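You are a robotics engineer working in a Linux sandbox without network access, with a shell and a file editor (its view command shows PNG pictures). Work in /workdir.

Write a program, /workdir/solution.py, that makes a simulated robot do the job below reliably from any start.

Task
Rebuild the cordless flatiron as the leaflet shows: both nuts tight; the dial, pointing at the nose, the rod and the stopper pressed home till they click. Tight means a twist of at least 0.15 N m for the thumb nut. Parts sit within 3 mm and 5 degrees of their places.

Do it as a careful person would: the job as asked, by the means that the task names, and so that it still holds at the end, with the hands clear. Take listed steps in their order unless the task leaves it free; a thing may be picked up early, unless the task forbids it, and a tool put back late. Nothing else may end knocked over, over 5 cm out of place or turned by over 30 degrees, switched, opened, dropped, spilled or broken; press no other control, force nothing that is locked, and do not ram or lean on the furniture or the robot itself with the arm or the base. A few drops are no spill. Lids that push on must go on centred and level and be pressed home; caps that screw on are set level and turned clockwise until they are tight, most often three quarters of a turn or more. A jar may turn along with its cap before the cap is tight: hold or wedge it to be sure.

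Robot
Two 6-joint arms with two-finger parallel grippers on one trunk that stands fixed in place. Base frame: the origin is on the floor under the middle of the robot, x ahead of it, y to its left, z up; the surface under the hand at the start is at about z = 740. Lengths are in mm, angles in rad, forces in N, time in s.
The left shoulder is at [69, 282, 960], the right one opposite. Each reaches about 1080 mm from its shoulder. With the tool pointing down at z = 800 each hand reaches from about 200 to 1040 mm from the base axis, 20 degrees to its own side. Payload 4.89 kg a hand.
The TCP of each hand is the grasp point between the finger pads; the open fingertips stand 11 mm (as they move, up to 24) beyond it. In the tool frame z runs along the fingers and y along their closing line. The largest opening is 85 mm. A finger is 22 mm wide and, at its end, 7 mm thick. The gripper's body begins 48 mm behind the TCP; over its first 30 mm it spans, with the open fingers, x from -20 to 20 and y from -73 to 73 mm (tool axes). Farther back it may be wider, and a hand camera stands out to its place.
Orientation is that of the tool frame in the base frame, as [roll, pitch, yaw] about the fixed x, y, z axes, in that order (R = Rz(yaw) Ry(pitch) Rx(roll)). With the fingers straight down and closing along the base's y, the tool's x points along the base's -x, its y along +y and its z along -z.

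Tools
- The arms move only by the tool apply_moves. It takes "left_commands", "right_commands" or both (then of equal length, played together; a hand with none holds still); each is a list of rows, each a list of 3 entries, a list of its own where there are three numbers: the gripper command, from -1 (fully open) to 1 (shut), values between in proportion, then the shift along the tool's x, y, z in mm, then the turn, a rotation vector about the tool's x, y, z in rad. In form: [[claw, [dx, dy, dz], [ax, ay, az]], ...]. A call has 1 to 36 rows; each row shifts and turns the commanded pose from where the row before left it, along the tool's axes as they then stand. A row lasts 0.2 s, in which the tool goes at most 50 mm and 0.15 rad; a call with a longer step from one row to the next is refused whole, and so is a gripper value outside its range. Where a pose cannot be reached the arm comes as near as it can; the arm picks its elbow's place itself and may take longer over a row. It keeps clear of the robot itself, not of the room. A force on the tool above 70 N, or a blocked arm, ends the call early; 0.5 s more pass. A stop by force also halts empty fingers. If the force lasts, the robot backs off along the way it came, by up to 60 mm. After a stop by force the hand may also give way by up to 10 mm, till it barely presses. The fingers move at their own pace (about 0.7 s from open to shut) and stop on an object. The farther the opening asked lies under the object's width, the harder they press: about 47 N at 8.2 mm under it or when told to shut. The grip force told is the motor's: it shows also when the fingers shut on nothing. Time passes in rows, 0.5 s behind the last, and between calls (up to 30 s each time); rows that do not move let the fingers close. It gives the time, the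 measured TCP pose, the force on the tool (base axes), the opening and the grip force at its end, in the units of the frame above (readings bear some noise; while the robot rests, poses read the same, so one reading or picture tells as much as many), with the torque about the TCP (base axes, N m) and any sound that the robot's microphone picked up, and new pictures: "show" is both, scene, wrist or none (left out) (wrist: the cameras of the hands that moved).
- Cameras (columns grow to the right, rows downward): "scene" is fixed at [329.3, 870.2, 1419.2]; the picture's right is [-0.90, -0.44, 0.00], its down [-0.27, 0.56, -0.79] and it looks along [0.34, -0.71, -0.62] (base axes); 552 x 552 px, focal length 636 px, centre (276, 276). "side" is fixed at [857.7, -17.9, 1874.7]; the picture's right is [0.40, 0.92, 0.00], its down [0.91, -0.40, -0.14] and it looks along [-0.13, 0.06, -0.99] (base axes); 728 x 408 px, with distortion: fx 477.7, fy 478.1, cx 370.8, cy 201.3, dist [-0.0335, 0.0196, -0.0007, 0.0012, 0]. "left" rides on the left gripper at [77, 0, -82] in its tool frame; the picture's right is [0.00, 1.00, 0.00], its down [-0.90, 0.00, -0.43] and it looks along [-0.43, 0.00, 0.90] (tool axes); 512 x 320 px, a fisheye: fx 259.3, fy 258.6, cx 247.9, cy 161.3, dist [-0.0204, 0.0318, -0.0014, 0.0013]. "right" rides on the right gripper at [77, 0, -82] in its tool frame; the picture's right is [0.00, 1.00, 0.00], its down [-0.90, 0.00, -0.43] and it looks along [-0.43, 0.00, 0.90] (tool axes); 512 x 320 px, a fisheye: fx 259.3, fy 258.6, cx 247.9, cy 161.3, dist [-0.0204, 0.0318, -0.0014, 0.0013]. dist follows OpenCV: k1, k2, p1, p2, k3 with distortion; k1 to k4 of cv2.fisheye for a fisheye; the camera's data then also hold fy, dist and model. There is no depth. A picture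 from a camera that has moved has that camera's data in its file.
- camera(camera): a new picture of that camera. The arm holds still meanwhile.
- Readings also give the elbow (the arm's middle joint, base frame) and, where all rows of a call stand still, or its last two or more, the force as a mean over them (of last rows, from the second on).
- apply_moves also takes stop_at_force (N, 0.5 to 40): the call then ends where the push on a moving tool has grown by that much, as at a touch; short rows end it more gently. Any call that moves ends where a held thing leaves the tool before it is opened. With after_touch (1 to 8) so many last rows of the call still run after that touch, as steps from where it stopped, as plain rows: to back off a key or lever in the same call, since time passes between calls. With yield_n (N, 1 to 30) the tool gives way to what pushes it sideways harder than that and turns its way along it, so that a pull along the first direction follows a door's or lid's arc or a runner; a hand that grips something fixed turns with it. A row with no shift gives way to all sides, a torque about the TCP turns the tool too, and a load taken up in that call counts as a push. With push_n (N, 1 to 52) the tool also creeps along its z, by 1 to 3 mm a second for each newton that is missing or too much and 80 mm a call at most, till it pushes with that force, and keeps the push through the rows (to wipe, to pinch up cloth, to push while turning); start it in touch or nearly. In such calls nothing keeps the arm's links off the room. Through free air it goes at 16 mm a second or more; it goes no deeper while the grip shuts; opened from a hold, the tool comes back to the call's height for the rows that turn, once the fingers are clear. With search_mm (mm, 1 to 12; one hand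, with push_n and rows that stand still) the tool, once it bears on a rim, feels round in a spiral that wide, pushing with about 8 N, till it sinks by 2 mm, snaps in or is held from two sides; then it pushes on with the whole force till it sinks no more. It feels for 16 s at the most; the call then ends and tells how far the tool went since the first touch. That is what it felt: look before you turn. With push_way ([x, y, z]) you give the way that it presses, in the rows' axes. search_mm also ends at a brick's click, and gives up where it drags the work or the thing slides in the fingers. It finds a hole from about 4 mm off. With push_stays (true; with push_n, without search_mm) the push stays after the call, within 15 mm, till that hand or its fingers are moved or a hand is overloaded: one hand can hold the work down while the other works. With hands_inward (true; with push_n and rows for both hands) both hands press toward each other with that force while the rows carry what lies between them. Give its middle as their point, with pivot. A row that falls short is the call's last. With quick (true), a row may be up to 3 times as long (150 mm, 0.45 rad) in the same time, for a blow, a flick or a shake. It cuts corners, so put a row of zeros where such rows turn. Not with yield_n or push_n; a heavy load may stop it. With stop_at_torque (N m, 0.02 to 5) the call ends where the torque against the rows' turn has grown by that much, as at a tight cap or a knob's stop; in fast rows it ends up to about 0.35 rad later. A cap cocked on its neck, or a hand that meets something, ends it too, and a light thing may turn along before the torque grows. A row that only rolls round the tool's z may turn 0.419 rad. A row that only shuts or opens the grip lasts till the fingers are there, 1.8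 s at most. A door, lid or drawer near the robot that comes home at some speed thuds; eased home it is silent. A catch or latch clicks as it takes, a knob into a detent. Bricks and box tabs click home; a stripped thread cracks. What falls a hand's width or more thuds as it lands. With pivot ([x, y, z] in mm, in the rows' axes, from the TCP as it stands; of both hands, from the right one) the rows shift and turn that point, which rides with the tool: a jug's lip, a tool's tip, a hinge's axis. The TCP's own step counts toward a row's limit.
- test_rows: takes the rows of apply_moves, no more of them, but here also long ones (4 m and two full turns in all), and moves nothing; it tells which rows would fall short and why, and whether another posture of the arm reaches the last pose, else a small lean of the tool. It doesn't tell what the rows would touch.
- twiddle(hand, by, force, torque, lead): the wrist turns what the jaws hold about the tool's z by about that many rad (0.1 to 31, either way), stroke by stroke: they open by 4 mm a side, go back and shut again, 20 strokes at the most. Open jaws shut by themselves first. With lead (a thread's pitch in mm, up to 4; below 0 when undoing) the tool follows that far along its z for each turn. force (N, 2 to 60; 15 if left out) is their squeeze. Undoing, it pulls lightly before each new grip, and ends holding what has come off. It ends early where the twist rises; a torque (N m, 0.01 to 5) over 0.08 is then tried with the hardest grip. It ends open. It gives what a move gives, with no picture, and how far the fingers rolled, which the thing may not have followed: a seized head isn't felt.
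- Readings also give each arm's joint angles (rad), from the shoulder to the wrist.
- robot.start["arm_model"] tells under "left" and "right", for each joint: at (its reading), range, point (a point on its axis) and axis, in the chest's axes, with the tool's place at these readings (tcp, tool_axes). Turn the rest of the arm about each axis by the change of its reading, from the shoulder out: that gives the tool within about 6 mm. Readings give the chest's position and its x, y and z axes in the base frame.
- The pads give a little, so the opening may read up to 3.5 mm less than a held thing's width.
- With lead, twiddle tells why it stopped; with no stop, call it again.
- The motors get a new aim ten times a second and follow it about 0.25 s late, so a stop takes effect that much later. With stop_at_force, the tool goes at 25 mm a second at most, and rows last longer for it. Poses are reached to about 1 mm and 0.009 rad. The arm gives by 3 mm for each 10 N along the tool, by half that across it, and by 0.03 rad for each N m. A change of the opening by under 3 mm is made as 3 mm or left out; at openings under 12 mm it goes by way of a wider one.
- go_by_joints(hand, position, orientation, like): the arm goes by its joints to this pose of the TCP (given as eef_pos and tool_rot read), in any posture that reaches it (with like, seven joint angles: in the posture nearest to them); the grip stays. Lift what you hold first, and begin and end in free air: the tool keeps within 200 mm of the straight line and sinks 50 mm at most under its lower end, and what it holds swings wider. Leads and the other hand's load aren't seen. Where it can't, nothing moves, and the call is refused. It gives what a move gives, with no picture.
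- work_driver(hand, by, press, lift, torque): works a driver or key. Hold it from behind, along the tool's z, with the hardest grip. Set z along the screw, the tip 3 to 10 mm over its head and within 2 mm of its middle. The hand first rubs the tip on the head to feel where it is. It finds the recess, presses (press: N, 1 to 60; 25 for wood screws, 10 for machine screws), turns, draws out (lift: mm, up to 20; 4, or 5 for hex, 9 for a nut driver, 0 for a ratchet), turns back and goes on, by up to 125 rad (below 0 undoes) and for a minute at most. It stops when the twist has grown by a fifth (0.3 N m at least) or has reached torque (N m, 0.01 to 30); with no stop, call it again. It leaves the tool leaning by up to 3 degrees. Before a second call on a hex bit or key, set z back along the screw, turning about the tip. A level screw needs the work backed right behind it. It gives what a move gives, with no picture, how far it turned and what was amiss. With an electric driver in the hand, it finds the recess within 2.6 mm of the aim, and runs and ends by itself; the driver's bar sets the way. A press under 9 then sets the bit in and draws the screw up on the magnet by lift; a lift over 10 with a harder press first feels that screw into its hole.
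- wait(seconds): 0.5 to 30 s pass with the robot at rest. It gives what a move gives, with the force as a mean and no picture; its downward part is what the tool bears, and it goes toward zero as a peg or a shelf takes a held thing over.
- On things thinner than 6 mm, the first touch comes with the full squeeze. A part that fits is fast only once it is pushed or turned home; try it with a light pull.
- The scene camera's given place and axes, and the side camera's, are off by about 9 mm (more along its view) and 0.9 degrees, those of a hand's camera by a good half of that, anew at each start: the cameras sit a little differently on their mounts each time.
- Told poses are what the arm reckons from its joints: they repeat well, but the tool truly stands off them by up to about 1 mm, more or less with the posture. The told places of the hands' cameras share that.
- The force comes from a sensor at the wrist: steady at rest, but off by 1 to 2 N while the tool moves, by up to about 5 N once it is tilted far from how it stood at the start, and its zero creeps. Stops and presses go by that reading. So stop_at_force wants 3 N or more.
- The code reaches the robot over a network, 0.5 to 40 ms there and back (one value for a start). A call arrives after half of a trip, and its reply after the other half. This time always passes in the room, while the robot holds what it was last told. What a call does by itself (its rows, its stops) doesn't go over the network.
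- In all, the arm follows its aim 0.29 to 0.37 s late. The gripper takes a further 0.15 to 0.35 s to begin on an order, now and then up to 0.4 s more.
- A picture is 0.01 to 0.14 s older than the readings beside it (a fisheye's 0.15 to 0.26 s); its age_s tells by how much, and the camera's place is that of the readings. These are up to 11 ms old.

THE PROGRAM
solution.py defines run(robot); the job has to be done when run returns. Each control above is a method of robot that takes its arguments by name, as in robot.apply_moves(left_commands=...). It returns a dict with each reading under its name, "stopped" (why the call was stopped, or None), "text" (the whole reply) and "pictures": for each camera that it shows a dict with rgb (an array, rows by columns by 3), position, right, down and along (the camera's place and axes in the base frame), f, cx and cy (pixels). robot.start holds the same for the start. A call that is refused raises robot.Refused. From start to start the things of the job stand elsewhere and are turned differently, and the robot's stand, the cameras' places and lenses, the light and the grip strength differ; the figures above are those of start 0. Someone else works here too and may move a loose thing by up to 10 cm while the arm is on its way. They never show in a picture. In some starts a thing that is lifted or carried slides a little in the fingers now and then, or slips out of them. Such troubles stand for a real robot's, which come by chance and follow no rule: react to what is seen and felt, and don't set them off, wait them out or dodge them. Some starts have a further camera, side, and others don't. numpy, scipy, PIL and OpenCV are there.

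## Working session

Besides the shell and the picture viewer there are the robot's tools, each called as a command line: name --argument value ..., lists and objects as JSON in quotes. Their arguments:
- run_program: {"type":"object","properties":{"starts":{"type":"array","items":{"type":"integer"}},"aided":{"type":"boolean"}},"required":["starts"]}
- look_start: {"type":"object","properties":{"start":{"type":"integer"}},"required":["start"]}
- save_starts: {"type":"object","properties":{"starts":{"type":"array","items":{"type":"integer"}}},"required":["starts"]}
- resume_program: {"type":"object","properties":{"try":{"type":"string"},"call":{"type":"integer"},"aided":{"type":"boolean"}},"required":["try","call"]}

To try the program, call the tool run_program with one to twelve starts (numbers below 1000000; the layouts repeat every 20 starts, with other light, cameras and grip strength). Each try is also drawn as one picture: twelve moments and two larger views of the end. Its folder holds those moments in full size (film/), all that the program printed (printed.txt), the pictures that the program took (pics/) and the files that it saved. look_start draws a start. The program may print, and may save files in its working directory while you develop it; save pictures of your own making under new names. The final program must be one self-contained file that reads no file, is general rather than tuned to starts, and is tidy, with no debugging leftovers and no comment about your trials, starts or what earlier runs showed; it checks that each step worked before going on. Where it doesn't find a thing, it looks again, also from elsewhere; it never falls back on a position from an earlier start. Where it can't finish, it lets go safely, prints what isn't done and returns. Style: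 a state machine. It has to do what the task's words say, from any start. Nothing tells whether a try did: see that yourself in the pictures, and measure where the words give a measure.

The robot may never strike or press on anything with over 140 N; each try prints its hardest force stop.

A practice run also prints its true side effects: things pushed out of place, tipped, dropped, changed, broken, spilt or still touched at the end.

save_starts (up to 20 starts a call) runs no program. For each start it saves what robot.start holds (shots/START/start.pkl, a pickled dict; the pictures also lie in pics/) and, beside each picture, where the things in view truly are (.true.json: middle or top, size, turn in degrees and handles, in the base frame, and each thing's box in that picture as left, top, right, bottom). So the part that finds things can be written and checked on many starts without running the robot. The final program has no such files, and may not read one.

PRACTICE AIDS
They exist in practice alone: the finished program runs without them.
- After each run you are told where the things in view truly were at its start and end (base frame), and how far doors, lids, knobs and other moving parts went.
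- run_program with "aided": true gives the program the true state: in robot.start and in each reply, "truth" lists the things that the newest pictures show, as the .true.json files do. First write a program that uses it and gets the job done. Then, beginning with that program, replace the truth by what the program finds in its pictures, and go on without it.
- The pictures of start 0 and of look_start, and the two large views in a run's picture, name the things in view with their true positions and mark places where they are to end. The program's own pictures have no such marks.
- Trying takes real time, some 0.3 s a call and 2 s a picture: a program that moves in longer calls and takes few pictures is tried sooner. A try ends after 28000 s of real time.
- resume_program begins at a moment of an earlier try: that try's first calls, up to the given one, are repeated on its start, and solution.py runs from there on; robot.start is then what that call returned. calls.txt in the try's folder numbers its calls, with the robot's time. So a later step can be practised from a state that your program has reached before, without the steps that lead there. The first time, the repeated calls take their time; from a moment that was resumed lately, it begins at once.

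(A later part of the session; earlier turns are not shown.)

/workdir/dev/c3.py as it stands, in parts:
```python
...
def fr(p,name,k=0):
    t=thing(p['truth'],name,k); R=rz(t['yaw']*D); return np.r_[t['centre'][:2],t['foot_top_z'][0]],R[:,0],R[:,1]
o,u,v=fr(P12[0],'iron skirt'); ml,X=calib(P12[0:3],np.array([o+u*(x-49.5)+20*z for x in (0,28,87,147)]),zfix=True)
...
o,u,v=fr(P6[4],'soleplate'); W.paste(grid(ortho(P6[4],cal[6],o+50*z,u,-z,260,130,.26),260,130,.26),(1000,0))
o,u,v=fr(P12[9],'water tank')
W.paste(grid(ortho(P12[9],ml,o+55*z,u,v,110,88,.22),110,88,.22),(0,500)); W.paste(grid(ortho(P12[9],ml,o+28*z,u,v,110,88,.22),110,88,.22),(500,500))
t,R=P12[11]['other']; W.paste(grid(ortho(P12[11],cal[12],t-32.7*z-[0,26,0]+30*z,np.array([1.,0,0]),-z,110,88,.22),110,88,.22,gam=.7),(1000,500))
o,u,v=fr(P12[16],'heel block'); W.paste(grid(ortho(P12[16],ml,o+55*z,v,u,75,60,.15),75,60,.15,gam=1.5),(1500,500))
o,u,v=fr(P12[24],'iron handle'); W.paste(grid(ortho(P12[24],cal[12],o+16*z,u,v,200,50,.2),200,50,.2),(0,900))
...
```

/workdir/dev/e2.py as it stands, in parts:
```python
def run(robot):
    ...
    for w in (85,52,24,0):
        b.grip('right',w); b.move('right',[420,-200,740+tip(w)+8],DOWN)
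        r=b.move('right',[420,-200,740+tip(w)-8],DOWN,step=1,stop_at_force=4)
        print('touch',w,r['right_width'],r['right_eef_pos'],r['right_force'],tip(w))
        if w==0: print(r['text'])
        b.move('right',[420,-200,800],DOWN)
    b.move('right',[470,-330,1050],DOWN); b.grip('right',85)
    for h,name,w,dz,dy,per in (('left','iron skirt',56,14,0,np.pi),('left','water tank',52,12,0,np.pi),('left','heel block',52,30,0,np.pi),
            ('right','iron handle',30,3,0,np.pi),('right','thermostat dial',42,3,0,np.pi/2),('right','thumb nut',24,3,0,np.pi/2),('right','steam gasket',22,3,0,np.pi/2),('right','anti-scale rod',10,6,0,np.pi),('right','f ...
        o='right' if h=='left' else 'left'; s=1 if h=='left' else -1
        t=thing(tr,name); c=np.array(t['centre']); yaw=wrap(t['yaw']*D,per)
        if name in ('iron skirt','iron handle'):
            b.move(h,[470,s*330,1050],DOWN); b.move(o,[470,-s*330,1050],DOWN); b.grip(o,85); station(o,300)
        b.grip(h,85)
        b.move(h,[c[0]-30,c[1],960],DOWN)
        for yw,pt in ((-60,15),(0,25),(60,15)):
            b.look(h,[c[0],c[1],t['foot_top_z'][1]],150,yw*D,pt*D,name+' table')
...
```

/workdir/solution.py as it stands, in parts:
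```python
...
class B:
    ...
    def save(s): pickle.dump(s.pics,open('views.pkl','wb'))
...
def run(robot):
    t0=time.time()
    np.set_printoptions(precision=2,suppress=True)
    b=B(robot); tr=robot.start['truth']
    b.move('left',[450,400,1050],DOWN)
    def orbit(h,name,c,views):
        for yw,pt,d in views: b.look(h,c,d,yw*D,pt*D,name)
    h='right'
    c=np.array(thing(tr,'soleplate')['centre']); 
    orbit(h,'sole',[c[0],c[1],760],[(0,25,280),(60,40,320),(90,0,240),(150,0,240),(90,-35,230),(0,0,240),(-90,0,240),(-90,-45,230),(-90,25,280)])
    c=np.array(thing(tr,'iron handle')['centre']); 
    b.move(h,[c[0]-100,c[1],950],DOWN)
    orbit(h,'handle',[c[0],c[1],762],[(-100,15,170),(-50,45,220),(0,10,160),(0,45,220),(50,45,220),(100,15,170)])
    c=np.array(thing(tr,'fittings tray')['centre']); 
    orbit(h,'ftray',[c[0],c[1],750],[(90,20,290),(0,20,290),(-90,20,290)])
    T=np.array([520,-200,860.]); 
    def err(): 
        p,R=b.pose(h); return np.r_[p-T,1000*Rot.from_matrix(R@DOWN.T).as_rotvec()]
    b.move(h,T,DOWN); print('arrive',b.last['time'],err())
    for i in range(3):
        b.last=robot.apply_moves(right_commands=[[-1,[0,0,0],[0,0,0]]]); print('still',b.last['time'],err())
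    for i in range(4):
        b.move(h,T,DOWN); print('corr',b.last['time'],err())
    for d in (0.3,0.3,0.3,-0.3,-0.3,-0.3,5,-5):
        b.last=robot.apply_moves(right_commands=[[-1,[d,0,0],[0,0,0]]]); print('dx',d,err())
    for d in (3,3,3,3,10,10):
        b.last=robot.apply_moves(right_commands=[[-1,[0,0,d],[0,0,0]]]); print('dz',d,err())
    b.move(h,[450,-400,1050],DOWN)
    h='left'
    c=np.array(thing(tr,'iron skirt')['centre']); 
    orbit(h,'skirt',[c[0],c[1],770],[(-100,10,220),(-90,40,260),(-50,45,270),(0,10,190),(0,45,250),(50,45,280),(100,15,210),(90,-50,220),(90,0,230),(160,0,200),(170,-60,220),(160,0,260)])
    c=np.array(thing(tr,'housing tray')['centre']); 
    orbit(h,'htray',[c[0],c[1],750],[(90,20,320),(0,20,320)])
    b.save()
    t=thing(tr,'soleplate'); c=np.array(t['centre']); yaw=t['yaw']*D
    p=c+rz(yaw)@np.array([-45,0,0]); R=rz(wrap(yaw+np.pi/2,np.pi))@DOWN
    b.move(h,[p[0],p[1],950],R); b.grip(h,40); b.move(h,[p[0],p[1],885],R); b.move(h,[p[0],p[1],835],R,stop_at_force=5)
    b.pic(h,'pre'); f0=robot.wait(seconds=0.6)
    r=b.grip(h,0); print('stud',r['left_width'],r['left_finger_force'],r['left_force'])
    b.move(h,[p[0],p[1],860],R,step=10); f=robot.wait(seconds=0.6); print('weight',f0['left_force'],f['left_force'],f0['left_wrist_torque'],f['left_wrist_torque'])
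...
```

View /workdir/m.png

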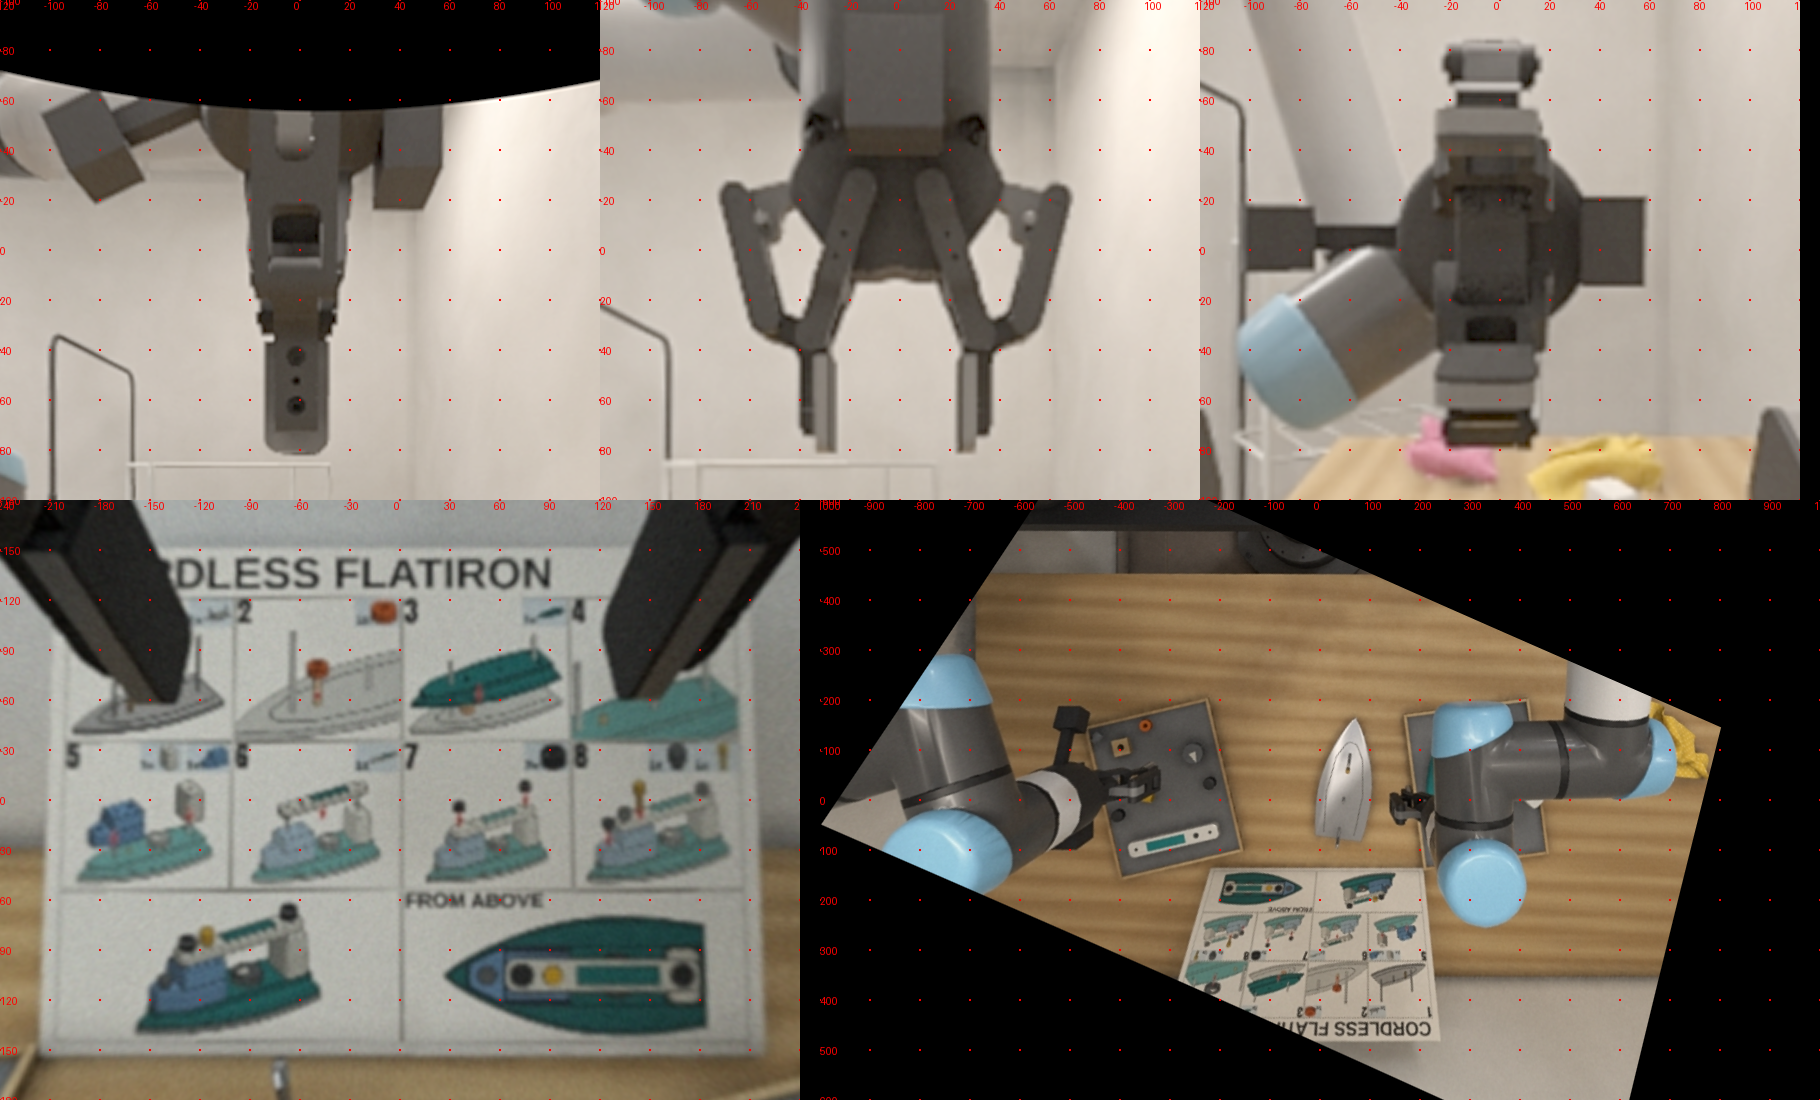

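```bash
mkdir -p /workdir/dev/src && cd /workdir/dev/src && cat > 10_geometry.py <<'E'
"""Rebuilds the cordless flatiron in the order of the leaflet.

The hand cameras find every part by fitting a model of its edges to their
pictures.  A state machine then takes each part through finding, gripping,
mounting and checking, and goes back a step whenever a check fails.

Lengths are in mm, angles in rad, poses are 4 x 4 matrices in the base frame.
"""
import itertools
from dataclasses import dataclass
from functools import cached_property, lru_cache

import cv2
import numpy as np
from scipy.spatial import ConvexHull
from scipy.spatial.transform import Rotation

# --------------------------------------------------------------------------
# Geometry
# --------------------------------------------------------------------------

DEG = np.pi / 180
X, Y, Z = np.eye(3)


def frame(xyz=(0, 0, 0), turn=(0, 0, 0)):
    """A pose from a position and a rotation vector or matrix."""
    turn = np.asarray(turn, float)
    pose = np.eye(4)
    pose[:3, :3] = turn if turn.ndim == 2 else cv2.Rodrigues(turn)[0]
    pose[:3, 3] = xyz
    return pose


def inverse(pose):
    return frame(-pose[:3, 3] @ pose[:3, :3], pose[:3, :3].T)


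def moved(pose, points):
    return np.asarray(points, float) @ pose[:3, :3].T + pose[:3, 3]


def shifted(pose, by):
    return frame(by) @ pose


def turned(pose, turn, about):
    """The pose turned by a rotation vector about a point, both in base axes."""
    return frame(about, turn) @ frame(-np.asarray(about, float)) @ pose


def turn_of(pose):
    return Rotation.from_matrix(pose[:3, :3]).as_rotvec()


def yaw_of(pose):
    return np.arctan2(pose[1, 0], pose[0, 0])


def length(vector):
    return np.linalg.norm(vector, axis=-1)


def unit(vector):
    vector = np.asarray(vector, float)
    return vector / (length(vector)[..., None] + 1e-12)


def wrapped(angle, period=2 * np.pi):
    return (angle + period / 2) % period - period / 2


def swing(start, end):
    """The rotation vector that takes one direction to another by the shortest way."""
    axis = np.cross(start, end)
    return unit(axis) * np.arctan2(length(axis), np.dot(start, end))


def gap(first, second):
    """Distance and angle between two poses."""
    return length(first[:3, 3] - second[:3, 3]), length(turn_of(inverse(first) @ second))


class Shape:
    """A rigid body: convex solids, each given by its corners, and outlines printed on them."""

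    def __init__(self, solids, marks=(), spacing=2.0):
        self.solids = [np.asarray(solid, float) for solid in solids]
        self.marks = [np.asarray(mark, float) for mark in marks]
        self.spacing = spacing
        self.hulls = [ConvexHull(solid) for solid in self.solids]
        planes = [np.unique(hull.equations.round(4), axis=0) for hull in self.hulls]
        self.planes = np.concatenate(planes).astype(np.float32)
        self.first_plane = np.cumsum([0] + [len(p) for p in planes[:-1]])
        self.corners = np.concatenate(self.solids)
        self.low, self.high = self.corners.min(0), self.corners.max(0)
        self.centre = (self.low + self.high) / 2
        self.radius = length(self.corners - self.centre).max()

    def _segments(self):
        """Ends, the normals on both sides and whether it is a mark, for every edge."""
        for hull in self.hulls:
            for face, neighbours in enumerate(hull.neighbors):
                for skipped, other in enumerate(neighbours):
                    left, right = hull.equations[[face, other], :3]
                    if other > face and left @ right < 0.9999:
                        start, end = hull.points[np.delete(hull.simplices[face], skipped)]
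                        yield start, end, left, right, False
        for mark in self.marks:
            normal = unit(np.cross(mark[1] - mark[0], mark[2] - mark[1]))
            for start, end in zip(mark, np.roll(mark, -1, axis=0)):
                yield start, end, normal, normal, True

    @cached_property
    def edges(self):
        """Short pieces of edge: middles, extents, both normals, and which are marks."""
        pieces = []
        for start, end, left, right, is_mark in self._segments():
            count = max(1, round(length(end - start) / self.spacing))
            step = (end - start) / count
            pieces += [(start + (i + 0.5) * step, step, left, right, is_mark) for i in range(count)]
        return [np.array(column) for column in zip(*pieces)]

    @cached_property
    def skin(self):
        """Sparse points on the body, to test for clearance."""
        points = np.concatenate([self.corners, self.edges[0]])
        cells = np.round(points / max(4.0, self.radius / 12))
        return points[np.unique(cells, axis=0, return_index=True)[1]]

    def _heights(self, points):
        return self.planes[:, :3] @ np.asarray(points, np.float32).T + self.planes[:, 3:]

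    def distance(self, points):
        """A lower bound of each point's distance from the body; below zero inside it."""
        return np.maximum.reduceat(self._heights(points), self.first_plane).min(0)

    def hides(self, points, eye, margin):
        """Which points the body, grown by the margin, hides from the eye."""
        near, far = self._heights(points) - margin, self._heights([eye]) - margin
        crossing = near / (near - far + 1e-9)
        enters = np.where(near > 0, np.where(far > 0, 2.0, crossing), 0.0)
        leaves = np.where((far > 0) & (near <= 0), crossing, 1.0)
        return (np.maximum.reduceat(enters, self.first_plane)
                < np.minimum.reduceat(leaves, self.first_plane)).any(0)


@dataclass(eq=False)
class Thing:
    """A body at a pose, and how well the pictures bear that out (0 to 1)."""
    shape: Shape
    pose: np.ndarray
    score: float = 0.0

    @property
    def centre(self):
        return moved(self.pose, self.shape.centre)

    @property
    def corners(self):
        return moved(self.pose, self.shape.corners)

    def distance(self, points, within=60.0):
        """Each point's distance from the thing, capped at `within`."""
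        local = moved(inverse(self.pose), points)
        outside = length(np.maximum(0, np.maximum(self.shape.low - local, local - self.shape.high)))
        near = outside < within
        result = np.full(len(local), float(within))
        if near.any():
            inner = self.shape.distance(local[near])
            result[near] = np.minimum(within, np.where(outside[near] > 0, np.maximum(inner, outside[near]), inner))
        return result

    def hides(self, points, eye, margin):
        back = inverse(self.pose)
        points, eye = moved(back, points), moved(back, eye)
        near = length(np.cross(unit(points - eye), self.shape.centre - eye)) < self.shape.radius + margin
        hidden = np.zeros(len(points), bool)
        if near.any():
            hidden[near] = self.shape.hides(points[near], eye, margin)
        return hidden


def box(xs, ys, zs):
    return np.array(list(itertools.product(xs, ys, zs)), float)


def circle(radius, z, x=0.0, y=0.0, sides=16):
    angles = np.arange(sides) * 2 * np.pi / sides
    radius *= 2 / (1 + np.cos(np.pi / sides))
    return np.stack([x + radius * np.cos(angles), y + radius * np.sin(angles), np.full(sides, z)], 1)


def lathe(profile, x=0.0, y=0.0, sides=24):
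    """An upright round solid from (radius, z) pairs."""
    return np.concatenate([circle(radius, z, x, y, sides) for radius, z in profile])


def mirrored(*layers):
    """A solid that is symmetric in y, from layers (z, [(x, half width), ...])."""
    return np.array([(x, side * y, z) for z, outline in layers for x, y in outline for side in (1, -1)])


def rounded(start, end, half_width, radius):
    """Half the outline of a rectangle with round corners."""
    arc = [(radius * (1 - np.cos(a)), half_width - radius * (1 - np.sin(a))) for a in np.linspace(0, np.pi / 2, 4)]
    return [(start + dx, y) for dx, y in arc] + [(end - dx, y) for dx, y in arc]


def rectangle(xs, ys, z):
    return box(xs, ys, [z])[[0, 2, 3, 1]]


E
cat > 20_models.py <<'E'
# --------------------------------------------------------------------------
# Shapes.  A part's z is up as it sits in the iron, with 0 at its underside;
# its x runs from the nose to the heel, with 0 at the (front) hole.
# --------------------------------------------------------------------------

NOZZLE_X, SPINDLE_X, REAR_X, FILLER_X = 28.0, 87.0, 147.0, -32.0
STUD_TOP, NOZZLE_TOP, SPINDLE_TOP = 110.0, 46.0, 40.0
SOLE_TOP = 8.0

SOLE_OUTLINE = [(-72, 0.8), (-52, 13.2), (-32, 24.3), (-12, 34.0), (8, 42.0), (28, 48.0), (48, 51.8),
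                (68, 53.7), (88, 54.0), (108, 53.4), (128, 51.7), (148, 49.2), (168, 46.0)]
SOLEPLATE = Shape(
    [mirrored((0, [(x, y - 0.5) for x, y in SOLE_OUTLINE]), (SOLE_TOP, SOLE_OUTLINE)),
     lathe([(3, SOLE_TOP), (3, STUD_TOP - 2), (1.5, STUD_TOP)], 0, sides=12),
     lathe([(3, SOLE_TOP), (3, STUD_TOP - 2), (1.5, STUD_TOP)], REAR_X, sides=12),
     lathe([(4, SOLE_TOP), (4, NOZZLE_TOP - 2), (2.5, NOZZLE_TOP)], NOZZLE_X, sides=12),
     lathe([(3, SOLE_TOP), (3, SPINDLE_TOP - 2), (1.5, SPINDLE_TOP)], SPINDLE_X, sides=12)],
    spacing=4)

SKIRT_OUTLINE = [(-71, 0.8), (-52, 12.2), (-32, 23.2), (-12, 33.0), (8, 41.0), (28, 47.0), (48, 50.8),
                 (68, 52.7), (88, 53.0), (108, 52.4), (128, 50.7), (148, 48.2), (167, 45.0)]
SKIRT = Shape(
    [mirrored((0, SKIRT_OUTLINE), (11, [(max(x, -66), max(y - 3, 0.5)) for x, y in SKIRT_OUTLINE])),
     mirrored(*[(z, [(-50, 10), (-32, 19), (-17, 25.5), (-8, 27), (165.5, 27)]) for z in (11, 20)]),
     lathe([(2.5, 20), (2.5, 25.5), (1.2, 27)], REAR_X, 16, 8),
     lathe([(2.5, 20), (2.5, 25.5), (1.2, 27)], REAR_X, -16, 8)],
    [circle(3.3, 20), circle(4.3, 20, NOZZLE_X), circle(4.0, 20, SPINDLE_X), circle(3.3, 20, REAR_X)],
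    spacing=4)

TANK = Shape(
    [mirrored((0, [(-49, 9), (-15, 25), (-5, 26), (44, 26)]), (28, [(-47, 8), (-15, 24), (-5, 25), (44, 25)])),
     mirrored((28, [(-17, 23), (43, 23)]), (53, [(-15.5, 21), (42, 21)]), (55, [(-15, 19), (41, 19)]))],
    [circle(3.3, 55), circle(5.3, 55, NOZZLE_X), circle(5.8, 28, FILLER_X)],
    spacing=3)

HEEL = Shape(
    [mirrored((0, rounded(-17, 17, 26, 8)), (52, rounded(-15.5, 15.5, 24, 8)), (55, rounded(-14.5, 14.5, 23, 7)))],
    [circle(3.3, 55)], spacing=3)

HANDLE = Shape(
    [mirrored((0, rounded(-15, 162, 14, 9)), (3, rounded(-16, 163, 15, 10)),
              (13, rounded(-16, 163, 15, 10)), (16, rounded(-14, 161, 13, 8)))],
    [circle(3.3, 16), circle(5.5, 16, NOZZLE_X), circle(3.3, 16, REAR_X), rectangle((50.5, 126.5), (-9, 9), 16)],
    spacing=3)

GASKET = Shape([lathe([(11, 0), (11, 9.5)])], [circle(4.3, 9.5), circle(4.3, 0)[::-1]])
DIAL = Shape([lathe([(20.7, 0), (19.7, 12.5)], sides=32)], [[(-19, 0, 12.7), (0, -7.5, 12.7), (0, 7.5, 12.7)]])
NUT = Shape([lathe([(11.8, 0), (11.8, 14), (10.3, 16)])])
ROD = Shape([lathe([(3.5, 0), (4.9, 2), (4.9, 38)]), lathe([(9, 38), (9, 58), (7.5, 60)])])
STOPPER = Shape([lathe([(4.2, 0), (5.5, 1.5), (5.5, 8)]), lathe([(9, 8), (8.6, 21), (7, 23)])], spacing=1.5)

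TRAY_FLOOR = 6.0
TRAY_WALLS = [box((-125, 125), (-155, 155), (0, TRAY_FLOOR)),
              box((-125, -119), (-155, 155), (0, 11)), box((119, 125), (-155, 155), (0, 11)),
              box((-125, 125), (-155, -149), (0, 11)), box((-125, 125), (149, 155), (0, 11))]
HOUSING_TRAY = Shape(TRAY_WALLS, spacing=8)
FITTINGS_TRAY = Shape(
    TRAY_WALLS + [box((44, 76), (-116, -84), (TRAY_FLOOR, 18)), box((45, 75), (-45, -15), (TRAY_FLOOR, 26))],
    [circle(6.2, 18, 60, -100), circle(5.5, 26, 60, -30)], spacing=8)

LEAFLET = Shape(
    [mirrored((0, [(0, 210), (193, 210)]), (265, [(141, 210)]))],
    [moved(frame(turn=-62 * DEG * Y), rectangle((0, 300), (-210, 210), 0))], spacing=12)


def fingertip(width):
    """How far the fingertips stand beyond the TCP at this opening."""
    return np.sqrt(57.5 ** 2 - (width / 2 - 5.5) ** 2) - 33


@lru_cache(maxsize=None)
def gripper_shape(width):
    """The hand in its tool frame, for an opening in whole mm."""
    tip, inner = fingertip(width), width / 2
    solids = [box((-20, 20), (-42, 42), (-100, -48)),
              lathe([(30, -92), (39, -110), (39, -200)], sides=12),
              box((-58, -32), (-18, 18), (-150, -78)),
              [(x, y, z) for x, z in ((83, -79), (62, -88), (104, -114), (83, -125)) for y in (-14, 14)],
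              [(x, y, z) for x, z in ((72, -103), (72, -113), (38, -116), (38, -126)) for y in (-5, 5)]]
    for side in (1, -1):
        solids += [box((-11, 11), (side * inner, side * (inner + 7)), (tip - 39, tip)),
                   box((-8, 8), (side * inner, side * (inner + 13.5)), (tip - 39, tip - 7)),
                   np.concatenate([box((-14, 14), (side * (inner + 2), side * (inner + 15)), [tip - 39]),
                                   box((-14, 14), [side * (inner + 30)], [tip - 48]),
                                   box((-19.5, 19.5), (side * 12, side * 72), [-84])])]
    return Shape(solids, spacing=5)


E
cat > 30_vision.py <<'E'
# --------------------------------------------------------------------------
# Pictures, and fitting shapes to them
# --------------------------------------------------------------------------

CAMERA_MOUNT = frame((77, 0, -82), (-0.3487, -0.3487, 1.5420))
EDGE_CHANNELS = np.array([[0.30, 0.50, 0.20], [0.8, -0.8, 0.0], [0.3, 0.3, -0.6]], np.float32)
WOOD_HUE = np.array([0.27, -0.50])


class Camera:
    """What is learnt about a hand camera: its pose on the hand and its colour cast."""

    def __init__(self):
        self.mount = CAMERA_MOUNT
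        self.cast = np.zeros(2)

    def balance(self, views):
        """Takes the colour cast from the table's wood."""
        hues = np.concatenate([view.raw_hue[::4, ::4].reshape(-1, 2) for view in views])
        wood = (np.abs(hues - WOOD_HUE) < (0.22, 0.28)).all(1)
        if wood.mean() > 0.05:
            self.cast = np.median(hues[wood], axis=0) - WOOD_HUE


class View:
    """A hand camera's picture with the pose and opening of the hand that took it."""

    def __init__(self, picture, camera, tool, width):
        self.rgb = np.asarray(picture["rgb"])
        self.focal = np.array([picture["f"], picture.get("fy", picture["f"])])
        self.middle = np.array([picture["cx"], picture["cy"]])
        self.lens = np.r_[np.asarray(picture["dist"])[::-1], 1.0]
        self.size = np.array(self.rgb.shape[1::-1])
        self.camera, self.tool = camera, tool
        self.fingers = Thing(finger_shape(round(width)), tool)
        self._orientations = {}

    @property
    def pose(self):
        return self.tool @ self.camera.mount

    @property
    def eye(self):
        return self.pose[:3, 3]

    def project(self, points):
        pose = self.pose
        local = (points - pose[:3, 3]) @ pose[:3, :3]
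        radial = length(local[..., :2]) + 1e-9
        angle = np.arctan2(radial, local[..., 2])
        bent = angle * np.polyval(self.lens, np.minimum(angle, 1.3) ** 2)
        return local[..., :2] * (bent / radial)[..., None] * self.focal + self.middle

    def ground(self, pixels, z):
        """Where the rays through these pixels come down to the height z."""
        flat = (np.asarray(pixels, float) - self.middle) / self.focal
        bent = angle = length(flat)
        for _ in range(4):
            angle = bent / np.polyval(self.lens, angle ** 2)
        local = np.concatenate([unit(flat) * np.sin(angle)[..., None], np.cos(angle)[..., None]], -1)
        rays = local @ self.pose[:3, :3].T
        return self.eye + rays * ((z - self.eye[2]) / np.minimum(rays[..., 2], -0.05))[..., None]

    def scale(self, point):
        """Pixels per mm at that point."""
        return self.focal[0] / length(point - self.eye)

    def inside(self, pixels, border=4):
        return (((pixels > border) & (pixels < self.size - 1 - border)).all(-1)
                & (length((pixels - self.middle) / self.focal) < 1.0))

    def shows(self, points, others=()):
        """Which points lie in the picture with nothing in front of them."""
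        seen = self.inside(self.project(points))
        for thing, margin in [(self.fingers, 2.0)] + [(other, 0.0) for other in others]:
            seen[seen] = ~thing.hides(points[seen], self.eye, margin)
        return seen

    @cached_property
    def smooth(self):
        return cv2.GaussianBlur(self.rgb.astype(np.float32), (0, 0), 1.0)

    @cached_property
    def raw_hue(self):
        """The logarithms of red and blue over green."""
        logs = np.log(self.smooth + 6)
        return logs[..., [0, 2]] - logs[..., 1:2]

    @property
    def hue(self):
        return self.raw_hue - self.camera.cast.astype(np.float32)

    def slopes(self, blur):
        """The colour gradient along columns and along rows."""
        image = cv2.GaussianBlur(self.rgb.astype(np.float32) @ EDGE_CHANNELS.T, (0, 0), blur)
        return [cv2.Scharr(image, cv2.CV_32F, dx, 1 - dx, scale=1 / 32) for dx in (1, 0)]

    @cached_property
    def fine_slopes(self):
        return self.slopes(0.6)

    @cached_property
    def grain(self):
        """The gradient that noise alone makes."""
        return max(0.5, float(np.median(length(self.fine_slopes[0][::3, ::3]))))

    def orientations(self, blur):
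        """Edge directions as doubled angles; long where an edge is distinct."""
        if blur not in self._orientations:
            gx, gy = self.slopes(blur)
            xx, yy, xy = (gx * gx).sum(2), (gy * gy).sum(2), (gx * gy).sum(2)
            floor = (2.0 * self.grain / blur) ** 2 + 0.5 * cv2.GaussianBlur(xx + yy, (0, 0), 2 * blur)
            self._orientations[blur] = np.stack([xx - yy, 2 * xy], -1) / (xx + yy + floor)[..., None]
        return self._orientations[blur]


def sample(image, pixels, kind=cv2.INTER_LINEAR):
    return cv2.remap(image, np.asarray(pixels, np.float32), None, kind)


def outline(view, thing):
    """The edges that face the camera: points, pixels, normals, pixel lengths, and which must show."""
    points, steps, left, right, is_mark = thing.shape.edges
    eye = moved(inverse(thing.pose), view.eye)
    sight = unit(eye - points)
    facing_left, facing_right = (sight * left).sum(1), (sight * right).sum(1)
    sure = (facing_left * facing_right < 0) | (is_mark & (facing_left > 0.15))
    crease = (np.minimum(facing_left, facing_right) > 0.2) & ((left * right).sum(1) < 0.5)
    keep = np.flatnonzero(sure | crease)
    if len(thing.shape.solids) > 1:
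        keep = keep[~thing.shape.hides(points[keep] + 1.5 * sight[keep], eye, -0.02)]
    points = moved(thing.pose, points[keep])
    pixels = view.project(points)
    along = (view.project(points + 0.1 * steps[keep] @ thing.pose[:3, :3].T) - pixels) * 10
    return points, pixels, unit(along[:, ::-1] * (1, -1)), length(along), sure[keep]


class Matches:
    """The picture's edges that lie within `reach` pixels of a thing's outline."""

    def __init__(self, view, thing, others, reach):
        points, pixels, normals, sizes, sure = outline(view, thing)
        seen = view.shows(points + 1.5 * unit(view.eye - points), others)
        self.view = view
        self.expected = np.minimum(sizes, 3.0)[sure].sum()
        self.points, self.sure, self.weights = points[seen], sure[seen], np.minimum(sizes[seen], 3.0)
        pixels, normals = pixels[seen], normals[seen]
        self.slopes = np.stack([((view.project(self.points + 0.1 * axis) - pixels) * normals).sum(1) * 10
                                for axis in (X, Y, Z)], 1)
        self.offsets = self.strengths = np.zeros((0, 3))
        if seen.any():
            self._scan(pixels, normals, reach)

    def _scan(self, pixels, normals, reach):
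        """Keeps the three strongest edges along each normal."""
        steps = np.arange(-reach - 0.5, reach + 0.6, 0.5)
        grid = pixels[:, None] + steps[:, None] * normals[:, None]
        gx, gy = (sample(slope, grid, cv2.INTER_CUBIC) for slope in self.view.fine_slopes)
        nx, ny = normals[:, None, :1], normals[:, None, 1:]
        across, along = length(gx * nx + gy * ny), length(gy * nx - gx * ny)
        before, here, after = across[:, :-2], across[:, 1:-1], across[:, 2:]
        peaks = np.where((here > before) & (here >= after), np.maximum(here - along[:, 1:-1], 0), 0)
        places = steps[1:-1] + np.clip(0.25 * (after - before) / (2 * here - before - after + 1e-6), -0.3, 0.3)
        best = np.argsort(-peaks, axis=1)[:, :3]
        self.offsets, self.strengths = np.take_along_axis(places, best, 1), np.take_along_axis(peaks, best, 1)

    def rows(self, about):
        """Pixels of offset per shift and turn of the thing, in the axes of the pose `about`."""
        turning = np.cross(self.points - about[:3, 3], self.slopes)
        return np.hstack([self.slopes @ about[:3, :3], turning @ about[:3, :3]])

    def choose(self, expected, spread):
        """The likeliest edge for each piece: its offset and how far to trust it (0 to 1)."""
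        nearness = np.exp(-0.5 * ((self.offsets - expected[:, None]) / spread) ** 2)
        pick = np.arange(len(nearness)), np.argmax(nearness * self.strengths, axis=1)
        strength = self.strengths[pick]
        floor = 2.0 * self.view.grain + 0.15 * self.strengths[:, 0]
        return self.offsets[pick], nearness[pick] * strength ** 2 / (strength ** 2 + floor ** 2)


def solve(matches, rows, prior_offset, prior_spread, reach):
    """Robust least squares for a step that brings outlines onto the pictures' edges."""
    stiffness = 1 / np.asarray(prior_spread, float) ** 2
    step = np.zeros(len(stiffness))
    for spread in np.geomspace(max(0.6 * reach, 0.8), max(0.2 * reach, 0.7), 5):
        normal, right_side = np.diag(stiffness), -stiffness * prior_offset
        for match, row in zip(matches, rows):
            offsets, trust = match.choose(row @ step, spread)
            weighted = row.T * (trust * match.weights * np.where(match.sure, 1.0, 0.4))
            normal += weighted @ row
            right_side += weighted @ offsets
        step = np.linalg.solve(normal, right_side)
    return step


def support(thing, views, others=()):
    """The share of the thing's outline that the pictures show as edges."""
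    found = seen = whole = 0.0
    for view in views:
        match = Matches(view, thing, others, 2.0)
        trust = match.choose(np.zeros(len(match.points)), 0.8)[1]
        found += (trust * match.weights)[match.sure].sum()
        seen += match.weights[match.sure].sum()
        whole = max(whole, match.expected if len(match.points) else 0.0)
    return found / max(seen, 0.3 * whole, 10.0)


FLAT = (30, 30, 0.02, 1e-4, 1e-4, 0.5)
LEVEL = (30, 30, 5, 1e-4, 1e-4, 0.5)
FREE = (10, 10, 10, 0.3, 0.3, 0.3)


def fit(thing, views, freedom, others=(), reaches=(5, 3, 2), axes=np.eye(3)):
    """The thing moved onto its edges; `freedom` tells how far it may shift and turn in these axes."""
    fitted = Thing(thing.shape, thing.pose)
    total = np.zeros(6)
    for reach in reaches:
        about = frame(fitted.centre, axes)
        matches = [Matches(view, fitted, others, reach) for view in views]
        step = solve(matches, [match.rows(about) for match in matches], total, freedom, reach)
        fitted.pose = about @ frame(step[:3], step[3:]) @ inverse(about) @ fitted.pose
        total += step
    fitted.score = support(fitted, views, others)
    return fitted


def scan(view, shape, poses, radius, keep=3):
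    """Slides each pose over the table by up to `radius`; returns those that meet most edges."""
    centre = moved(poses[0], shape.centre)
    scale = view.scale(centre)
    blur = 1.0 if shape.radius * scale < 45 else 2.0 if shape.radius * scale < 110 else 3.0
    steps = np.arange(-round(radius * scale / blur), round(radius * scale / blur) + 1) * blur / scale
    shifts = box(steps, steps, [0])
    shifts = shifts[length(shifts) <= radius + 1]
    results = []
    for pose in poses:
        points, pixels, normals, sizes, sure = outline(view, Thing(shape, pose))
        used = np.flatnonzero(sure)[::1 + sure.sum() // 120]
        points, pixels, (nx, ny), weights = points[used], pixels[used], normals[used].T, np.sqrt(sizes[used])
        motion = np.stack([view.project(points + axis) - pixels for axis in (X, Y)], 1)
        seen = sample(view.orientations(blur), pixels[:, None] + shifts[:, :2] @ motion)
        wanted = np.stack([nx * nx - ny * ny, 2 * nx * ny], 1) * (weights / weights.sum())[:, None]
        scores = np.einsum("psk,pk->s", seen, wanted.astype(np.float32))
        results.append(Thing(shape, shifted(pose, shifts[scores.argmax()]), scores.max()))
    best = []
    for result in sorted(results, key=lambda thing: -thing.score):
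        if len(best) < keep and all(gap(result.pose, other.pose)[1] > 0.4 for other in best):
            best.append(result)
    return best


def calibrate(camera, views, things):
    """Finds the camera's true pose on the hand from views of things that lie flat.

    Moves the things to where they then appear and returns by how much they all rose.
    """
    spreads = np.r_[[5] * 3, [0.012] * 3, 3, [30, 30, 0.3] * len(things)]
    total = np.zeros(len(spreads))
    stages = [(count, 7) for count in range(2, len(views) + 1)] + [(len(views), reach) for reach in (4, 2.5, 2)]
    for count, reach in stages:
        matches, rows = [], []
        for view, (index, thing) in itertools.product(views[:count], enumerate(things)):
            match = Matches(view, thing, [other for other in things if other is not thing], reach)
            row = np.zeros((len(match.points), len(spreads)))
            own = match.rows(frame(thing.centre))
            row[:, :6], row[:, 6] = -match.rows(view.pose), own[:, 2]
            row[:, 7 + 3 * index:10 + 3 * index] = own[:, [0, 1, 5]]
            matches.append(match)
            rows.append(row)
        step = solve(matches, rows, total, spreads, reach)
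        total += step
        camera.mount = camera.mount @ frame(step[:3], step[3:6])
        for thing, (dx, dy, yaw) in zip(things, step[7:].reshape(-1, 3)):
            thing.pose = shifted(turned(thing.pose, yaw * Z, thing.centre), (dx, dy, step[6]))
    return total[6]


E
cat >> 20_models.py <<'E'
@lru_cache(maxsize=None)
def finger_shape(width):
    """The part of the hand that its own camera sees."""
    return Shape(gripper_shape(width).solids[:1] + gripper_shape(width).solids[5:])


E
cd .. && cat > build.sh <<'E'
#!/bin/sh
cd /workdir/dev && cat src/[0-9]*.py > sol.py && cat sol.py $1 > ../solution.py
E
chmod +x build.sh && ./build.sh && cat > viz.py <<'E'
from sol import *
import pickle
from PIL import Image,ImageDraw
np.set_printoptions(precision=2,suppress=True,linewidth=170)
SH={'soleplate':SOLEPLATE,'steam gasket':GASKET,'iron skirt':SKIRT,'water tank':TANK,'heel block':HEEL,'iron handle':HANDLE,'thermostat dial':DIAL,'thumb nut':NUT,'anti-scale rod':ROD,'filler stopper':STOPPER,'housing tray':HOUSING_TRAY,'fittings tray':FITTINGS_TRAY,'leaflet':LEAFLET}
NM={id(v):k for k,v in SH.items()}
def true_thing(t):
    sh=SH[t['name']]; yaw=t['yaw']*DEG+(np.pi/2 if t['name']=='leaflet' else 0)
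    T=frame(t['centre'],yaw*Z)@frame(-sh.centre)
    if t['tilt']==0: T[2,3]=t['foot_top_z'][0]
    return Thing(sh,T)
def overlay(view,things,S=500,pad=12,others=(),full=False,label='',gam=.75):
    uv=np.concatenate([view.project(t.corners) for t in things]) if not full else np.array([[0,0],[512,320.]])
    lo=np.maximum(uv.min(0)-pad,0); hi=np.minimum(uv.max(0)+pad,[512,320]); c=(lo+hi)/2; r=max((hi-lo).max()/2,10); k=S/(2*r)
    M=np.array([[k,0,S/2-k*c[0]],[0,k,S/2-k*c[1]]]); im=cv2.warpAffine(view.rgb,M,(S,S),flags=cv2.INTER_CUBIC)
    im=(255*(im/255.)**gam).astype(np.uint8)
    for t in things:
        pts,px,n,sz,sure=outline(view,t); ok=view.shows(pts+1.5*unit(view.eye-pts),[o for o in list(others)+list(things) if o is not t])
        for p,s in zip(px[ok],sure[ok]):
            q=M@np.r_[p,1]; cv2.circle(im,(int(q[0]*16),int(q[1]*16)),14,(255,0,0) if s else (255,0,255),-1,cv2.LINE_AA,4)
    cv2.putText(im,label,(3,14),0,.45,(0,255,0),1,cv2.LINE_AA)
    return im[int(S*.18):int(S*.82)+1] if full and not label else im
def sheet(ims,n=4,path='/workdir/m.png'):
    h=max(i.shape[0] for i in ims); w=max(i.shape[1] for i in ims); W=np.zeros((h*((len(ims)+n-1)//n),w*n,3),np.uint8)
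    for k,i in enumerate(ims): W[k//n*h:k//n*h+i.shape[0],k%n*w:k%n*w+i.shape[1]]=i
    Image.fromarray(W).save(path)
E
cat > t1.py <<'E'
from viz import *
import time
ims=[]
for s in (6,17):
    P=pickle.load(open(f'../runs/004_start{s}/views.pkl','rb'))
    for idx,names in (([31,21,22,23,20,30,24,26,18,19,27],['housing tray','iron skirt','water tank']),([16,0,13,15,14,17,1,2,3,4,6],['fittings tray','iron handle','thermostat dial','steam gasket','soleplate','thumb nut'])):
        if s==17 and idx[0]==31: idx=[21,22,23,20,24,18,19]
        cam=Camera(); V=[View(P[i],cam,frame(*P[i]['tool']),85) for i in idx]
        tr={t['name']:t for i in idx for t in P[i]['truth']}
        T=[true_thing(tr[n]) for n in names]; T0=[t.centre for t in T]
        t0=time.time(); T=[fit(t,V[:1],FLAT,reaches=(9,5,3)) for t in T]; dz=calibrate(cam,V,T); d=inverse(CAMERA_MOUNT)@cam.mount
        print(s,d[:3,3],turn_of(d)*1000,'dz',round(dz,2),round(time.time()-t0,1),[round(support(t,V,[o for o in T if o is not t]),2) for t in T], [ (t.centre-c)[:2] for t,c in zip(T,T0)][:3])
        cam.balance(V); print('  cast',cam.cast,'grain',V[0].grain,'tray hue',np.array([np.median(sample(v.hue,v.project(moved(T[0].pose,box(np.arange(-60,60,10),np.arange(-60,60,10),[6])))[None])[0],0) for v in V[:6]]).T)
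        if s==6:
            if idx[0]==31:
                h=fit(true_thing(tr['heel block']),[V[0],V[5]],FLAT)
                ims+=[overlay(V[9],[T[1]]),overlay(V[3],[T[2]]),overlay(V[6],[T[2]]),overlay(V[5],[h])]
            else: ims+=[overlay(V[9],[T[4]]),overlay(V[6],[T[4]]),overlay(V[2],[T[1],T[2],T[5]]),overlay(V[3],[T[0]])]
sheet(ims)
E
python3 t1.py
```

```text
6 [-0.66  1.65 -0.17] [-8.05 -5.46 -0.84] dz -0.86 0.8 [np.float64(0.76), np.float64(0.62), np.float64(0.59)] [array([-0.65,  0.61]), array([-1.31,  0.05]), array([-0.78,  0.22])]
  cast [-0.05  0.16] grain 0.9266693592071533 tray hue [[-0.12 -0.12 -0.15 -0.2  -0.18 -0.14]
 [-0.17 -0.17 -0.17 -0.17 -0.17 -0.17]]
6 [ -5.32 -29.84  -8.53] [-15.73  -8.86  -1.33] dz -5.91 1.2 [np.float64(0.17), np.float64(0.29), np.float64(0.14), np.float64(0.25), np.float64(0.24), np.float64(0.16)] [array([-31.93, -13.03]), array([-25.65, -11.05]), array([-30.98,  -8.58])]
  cast [-0.07  0.15] grain 0.877956211566925 tray hue [[ 0.09  0.09  0.09  0.09  0.09  0.09]
 [-0.17 -0.17 -0.17 -0.17 -0.17 -0.18]]
17 [ 5.45 -1.28 -3.53] [-0.54  3.41 -0.5 ] dz -0.75 0.4 [np.float64(0.7), np.float64(0.61), np.float64(0.22)] [array([0.07, 0.21]), array([-0.27, -0.07]), array([-2.84, 13.27])]
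  cast [-0.08  0.17] grain 0.7367794513702393 tray hue [[-0.13 -0.14 -0.2  -0.2  -0.16 -0.11]
 [-0.16 -0.16 -0.16 -0.16 -0.16 -0.16]]
17 [ -7.85  -8.2  -25.43] [-17.65  -1.35  -3.41] dz 19.57 1.1 [np.float64(0.32), np.float64(0.38), np.float64(0.21), np.float64(0.27), np.float64(0.24), np.float64(0.27)] [array([-11.35, -13.7 ]), array([ -9.53, -12.15]), array([-12.14, -14.05])]
  cast [-0.07  0.19] grain 0.5857784748077393 tray hue [[ 0.09  0.09  0.08  0.09  0.09  0.09]
 [-0.17 -0.17 -0.17 -0.17 -0.17 -0.17]]
```

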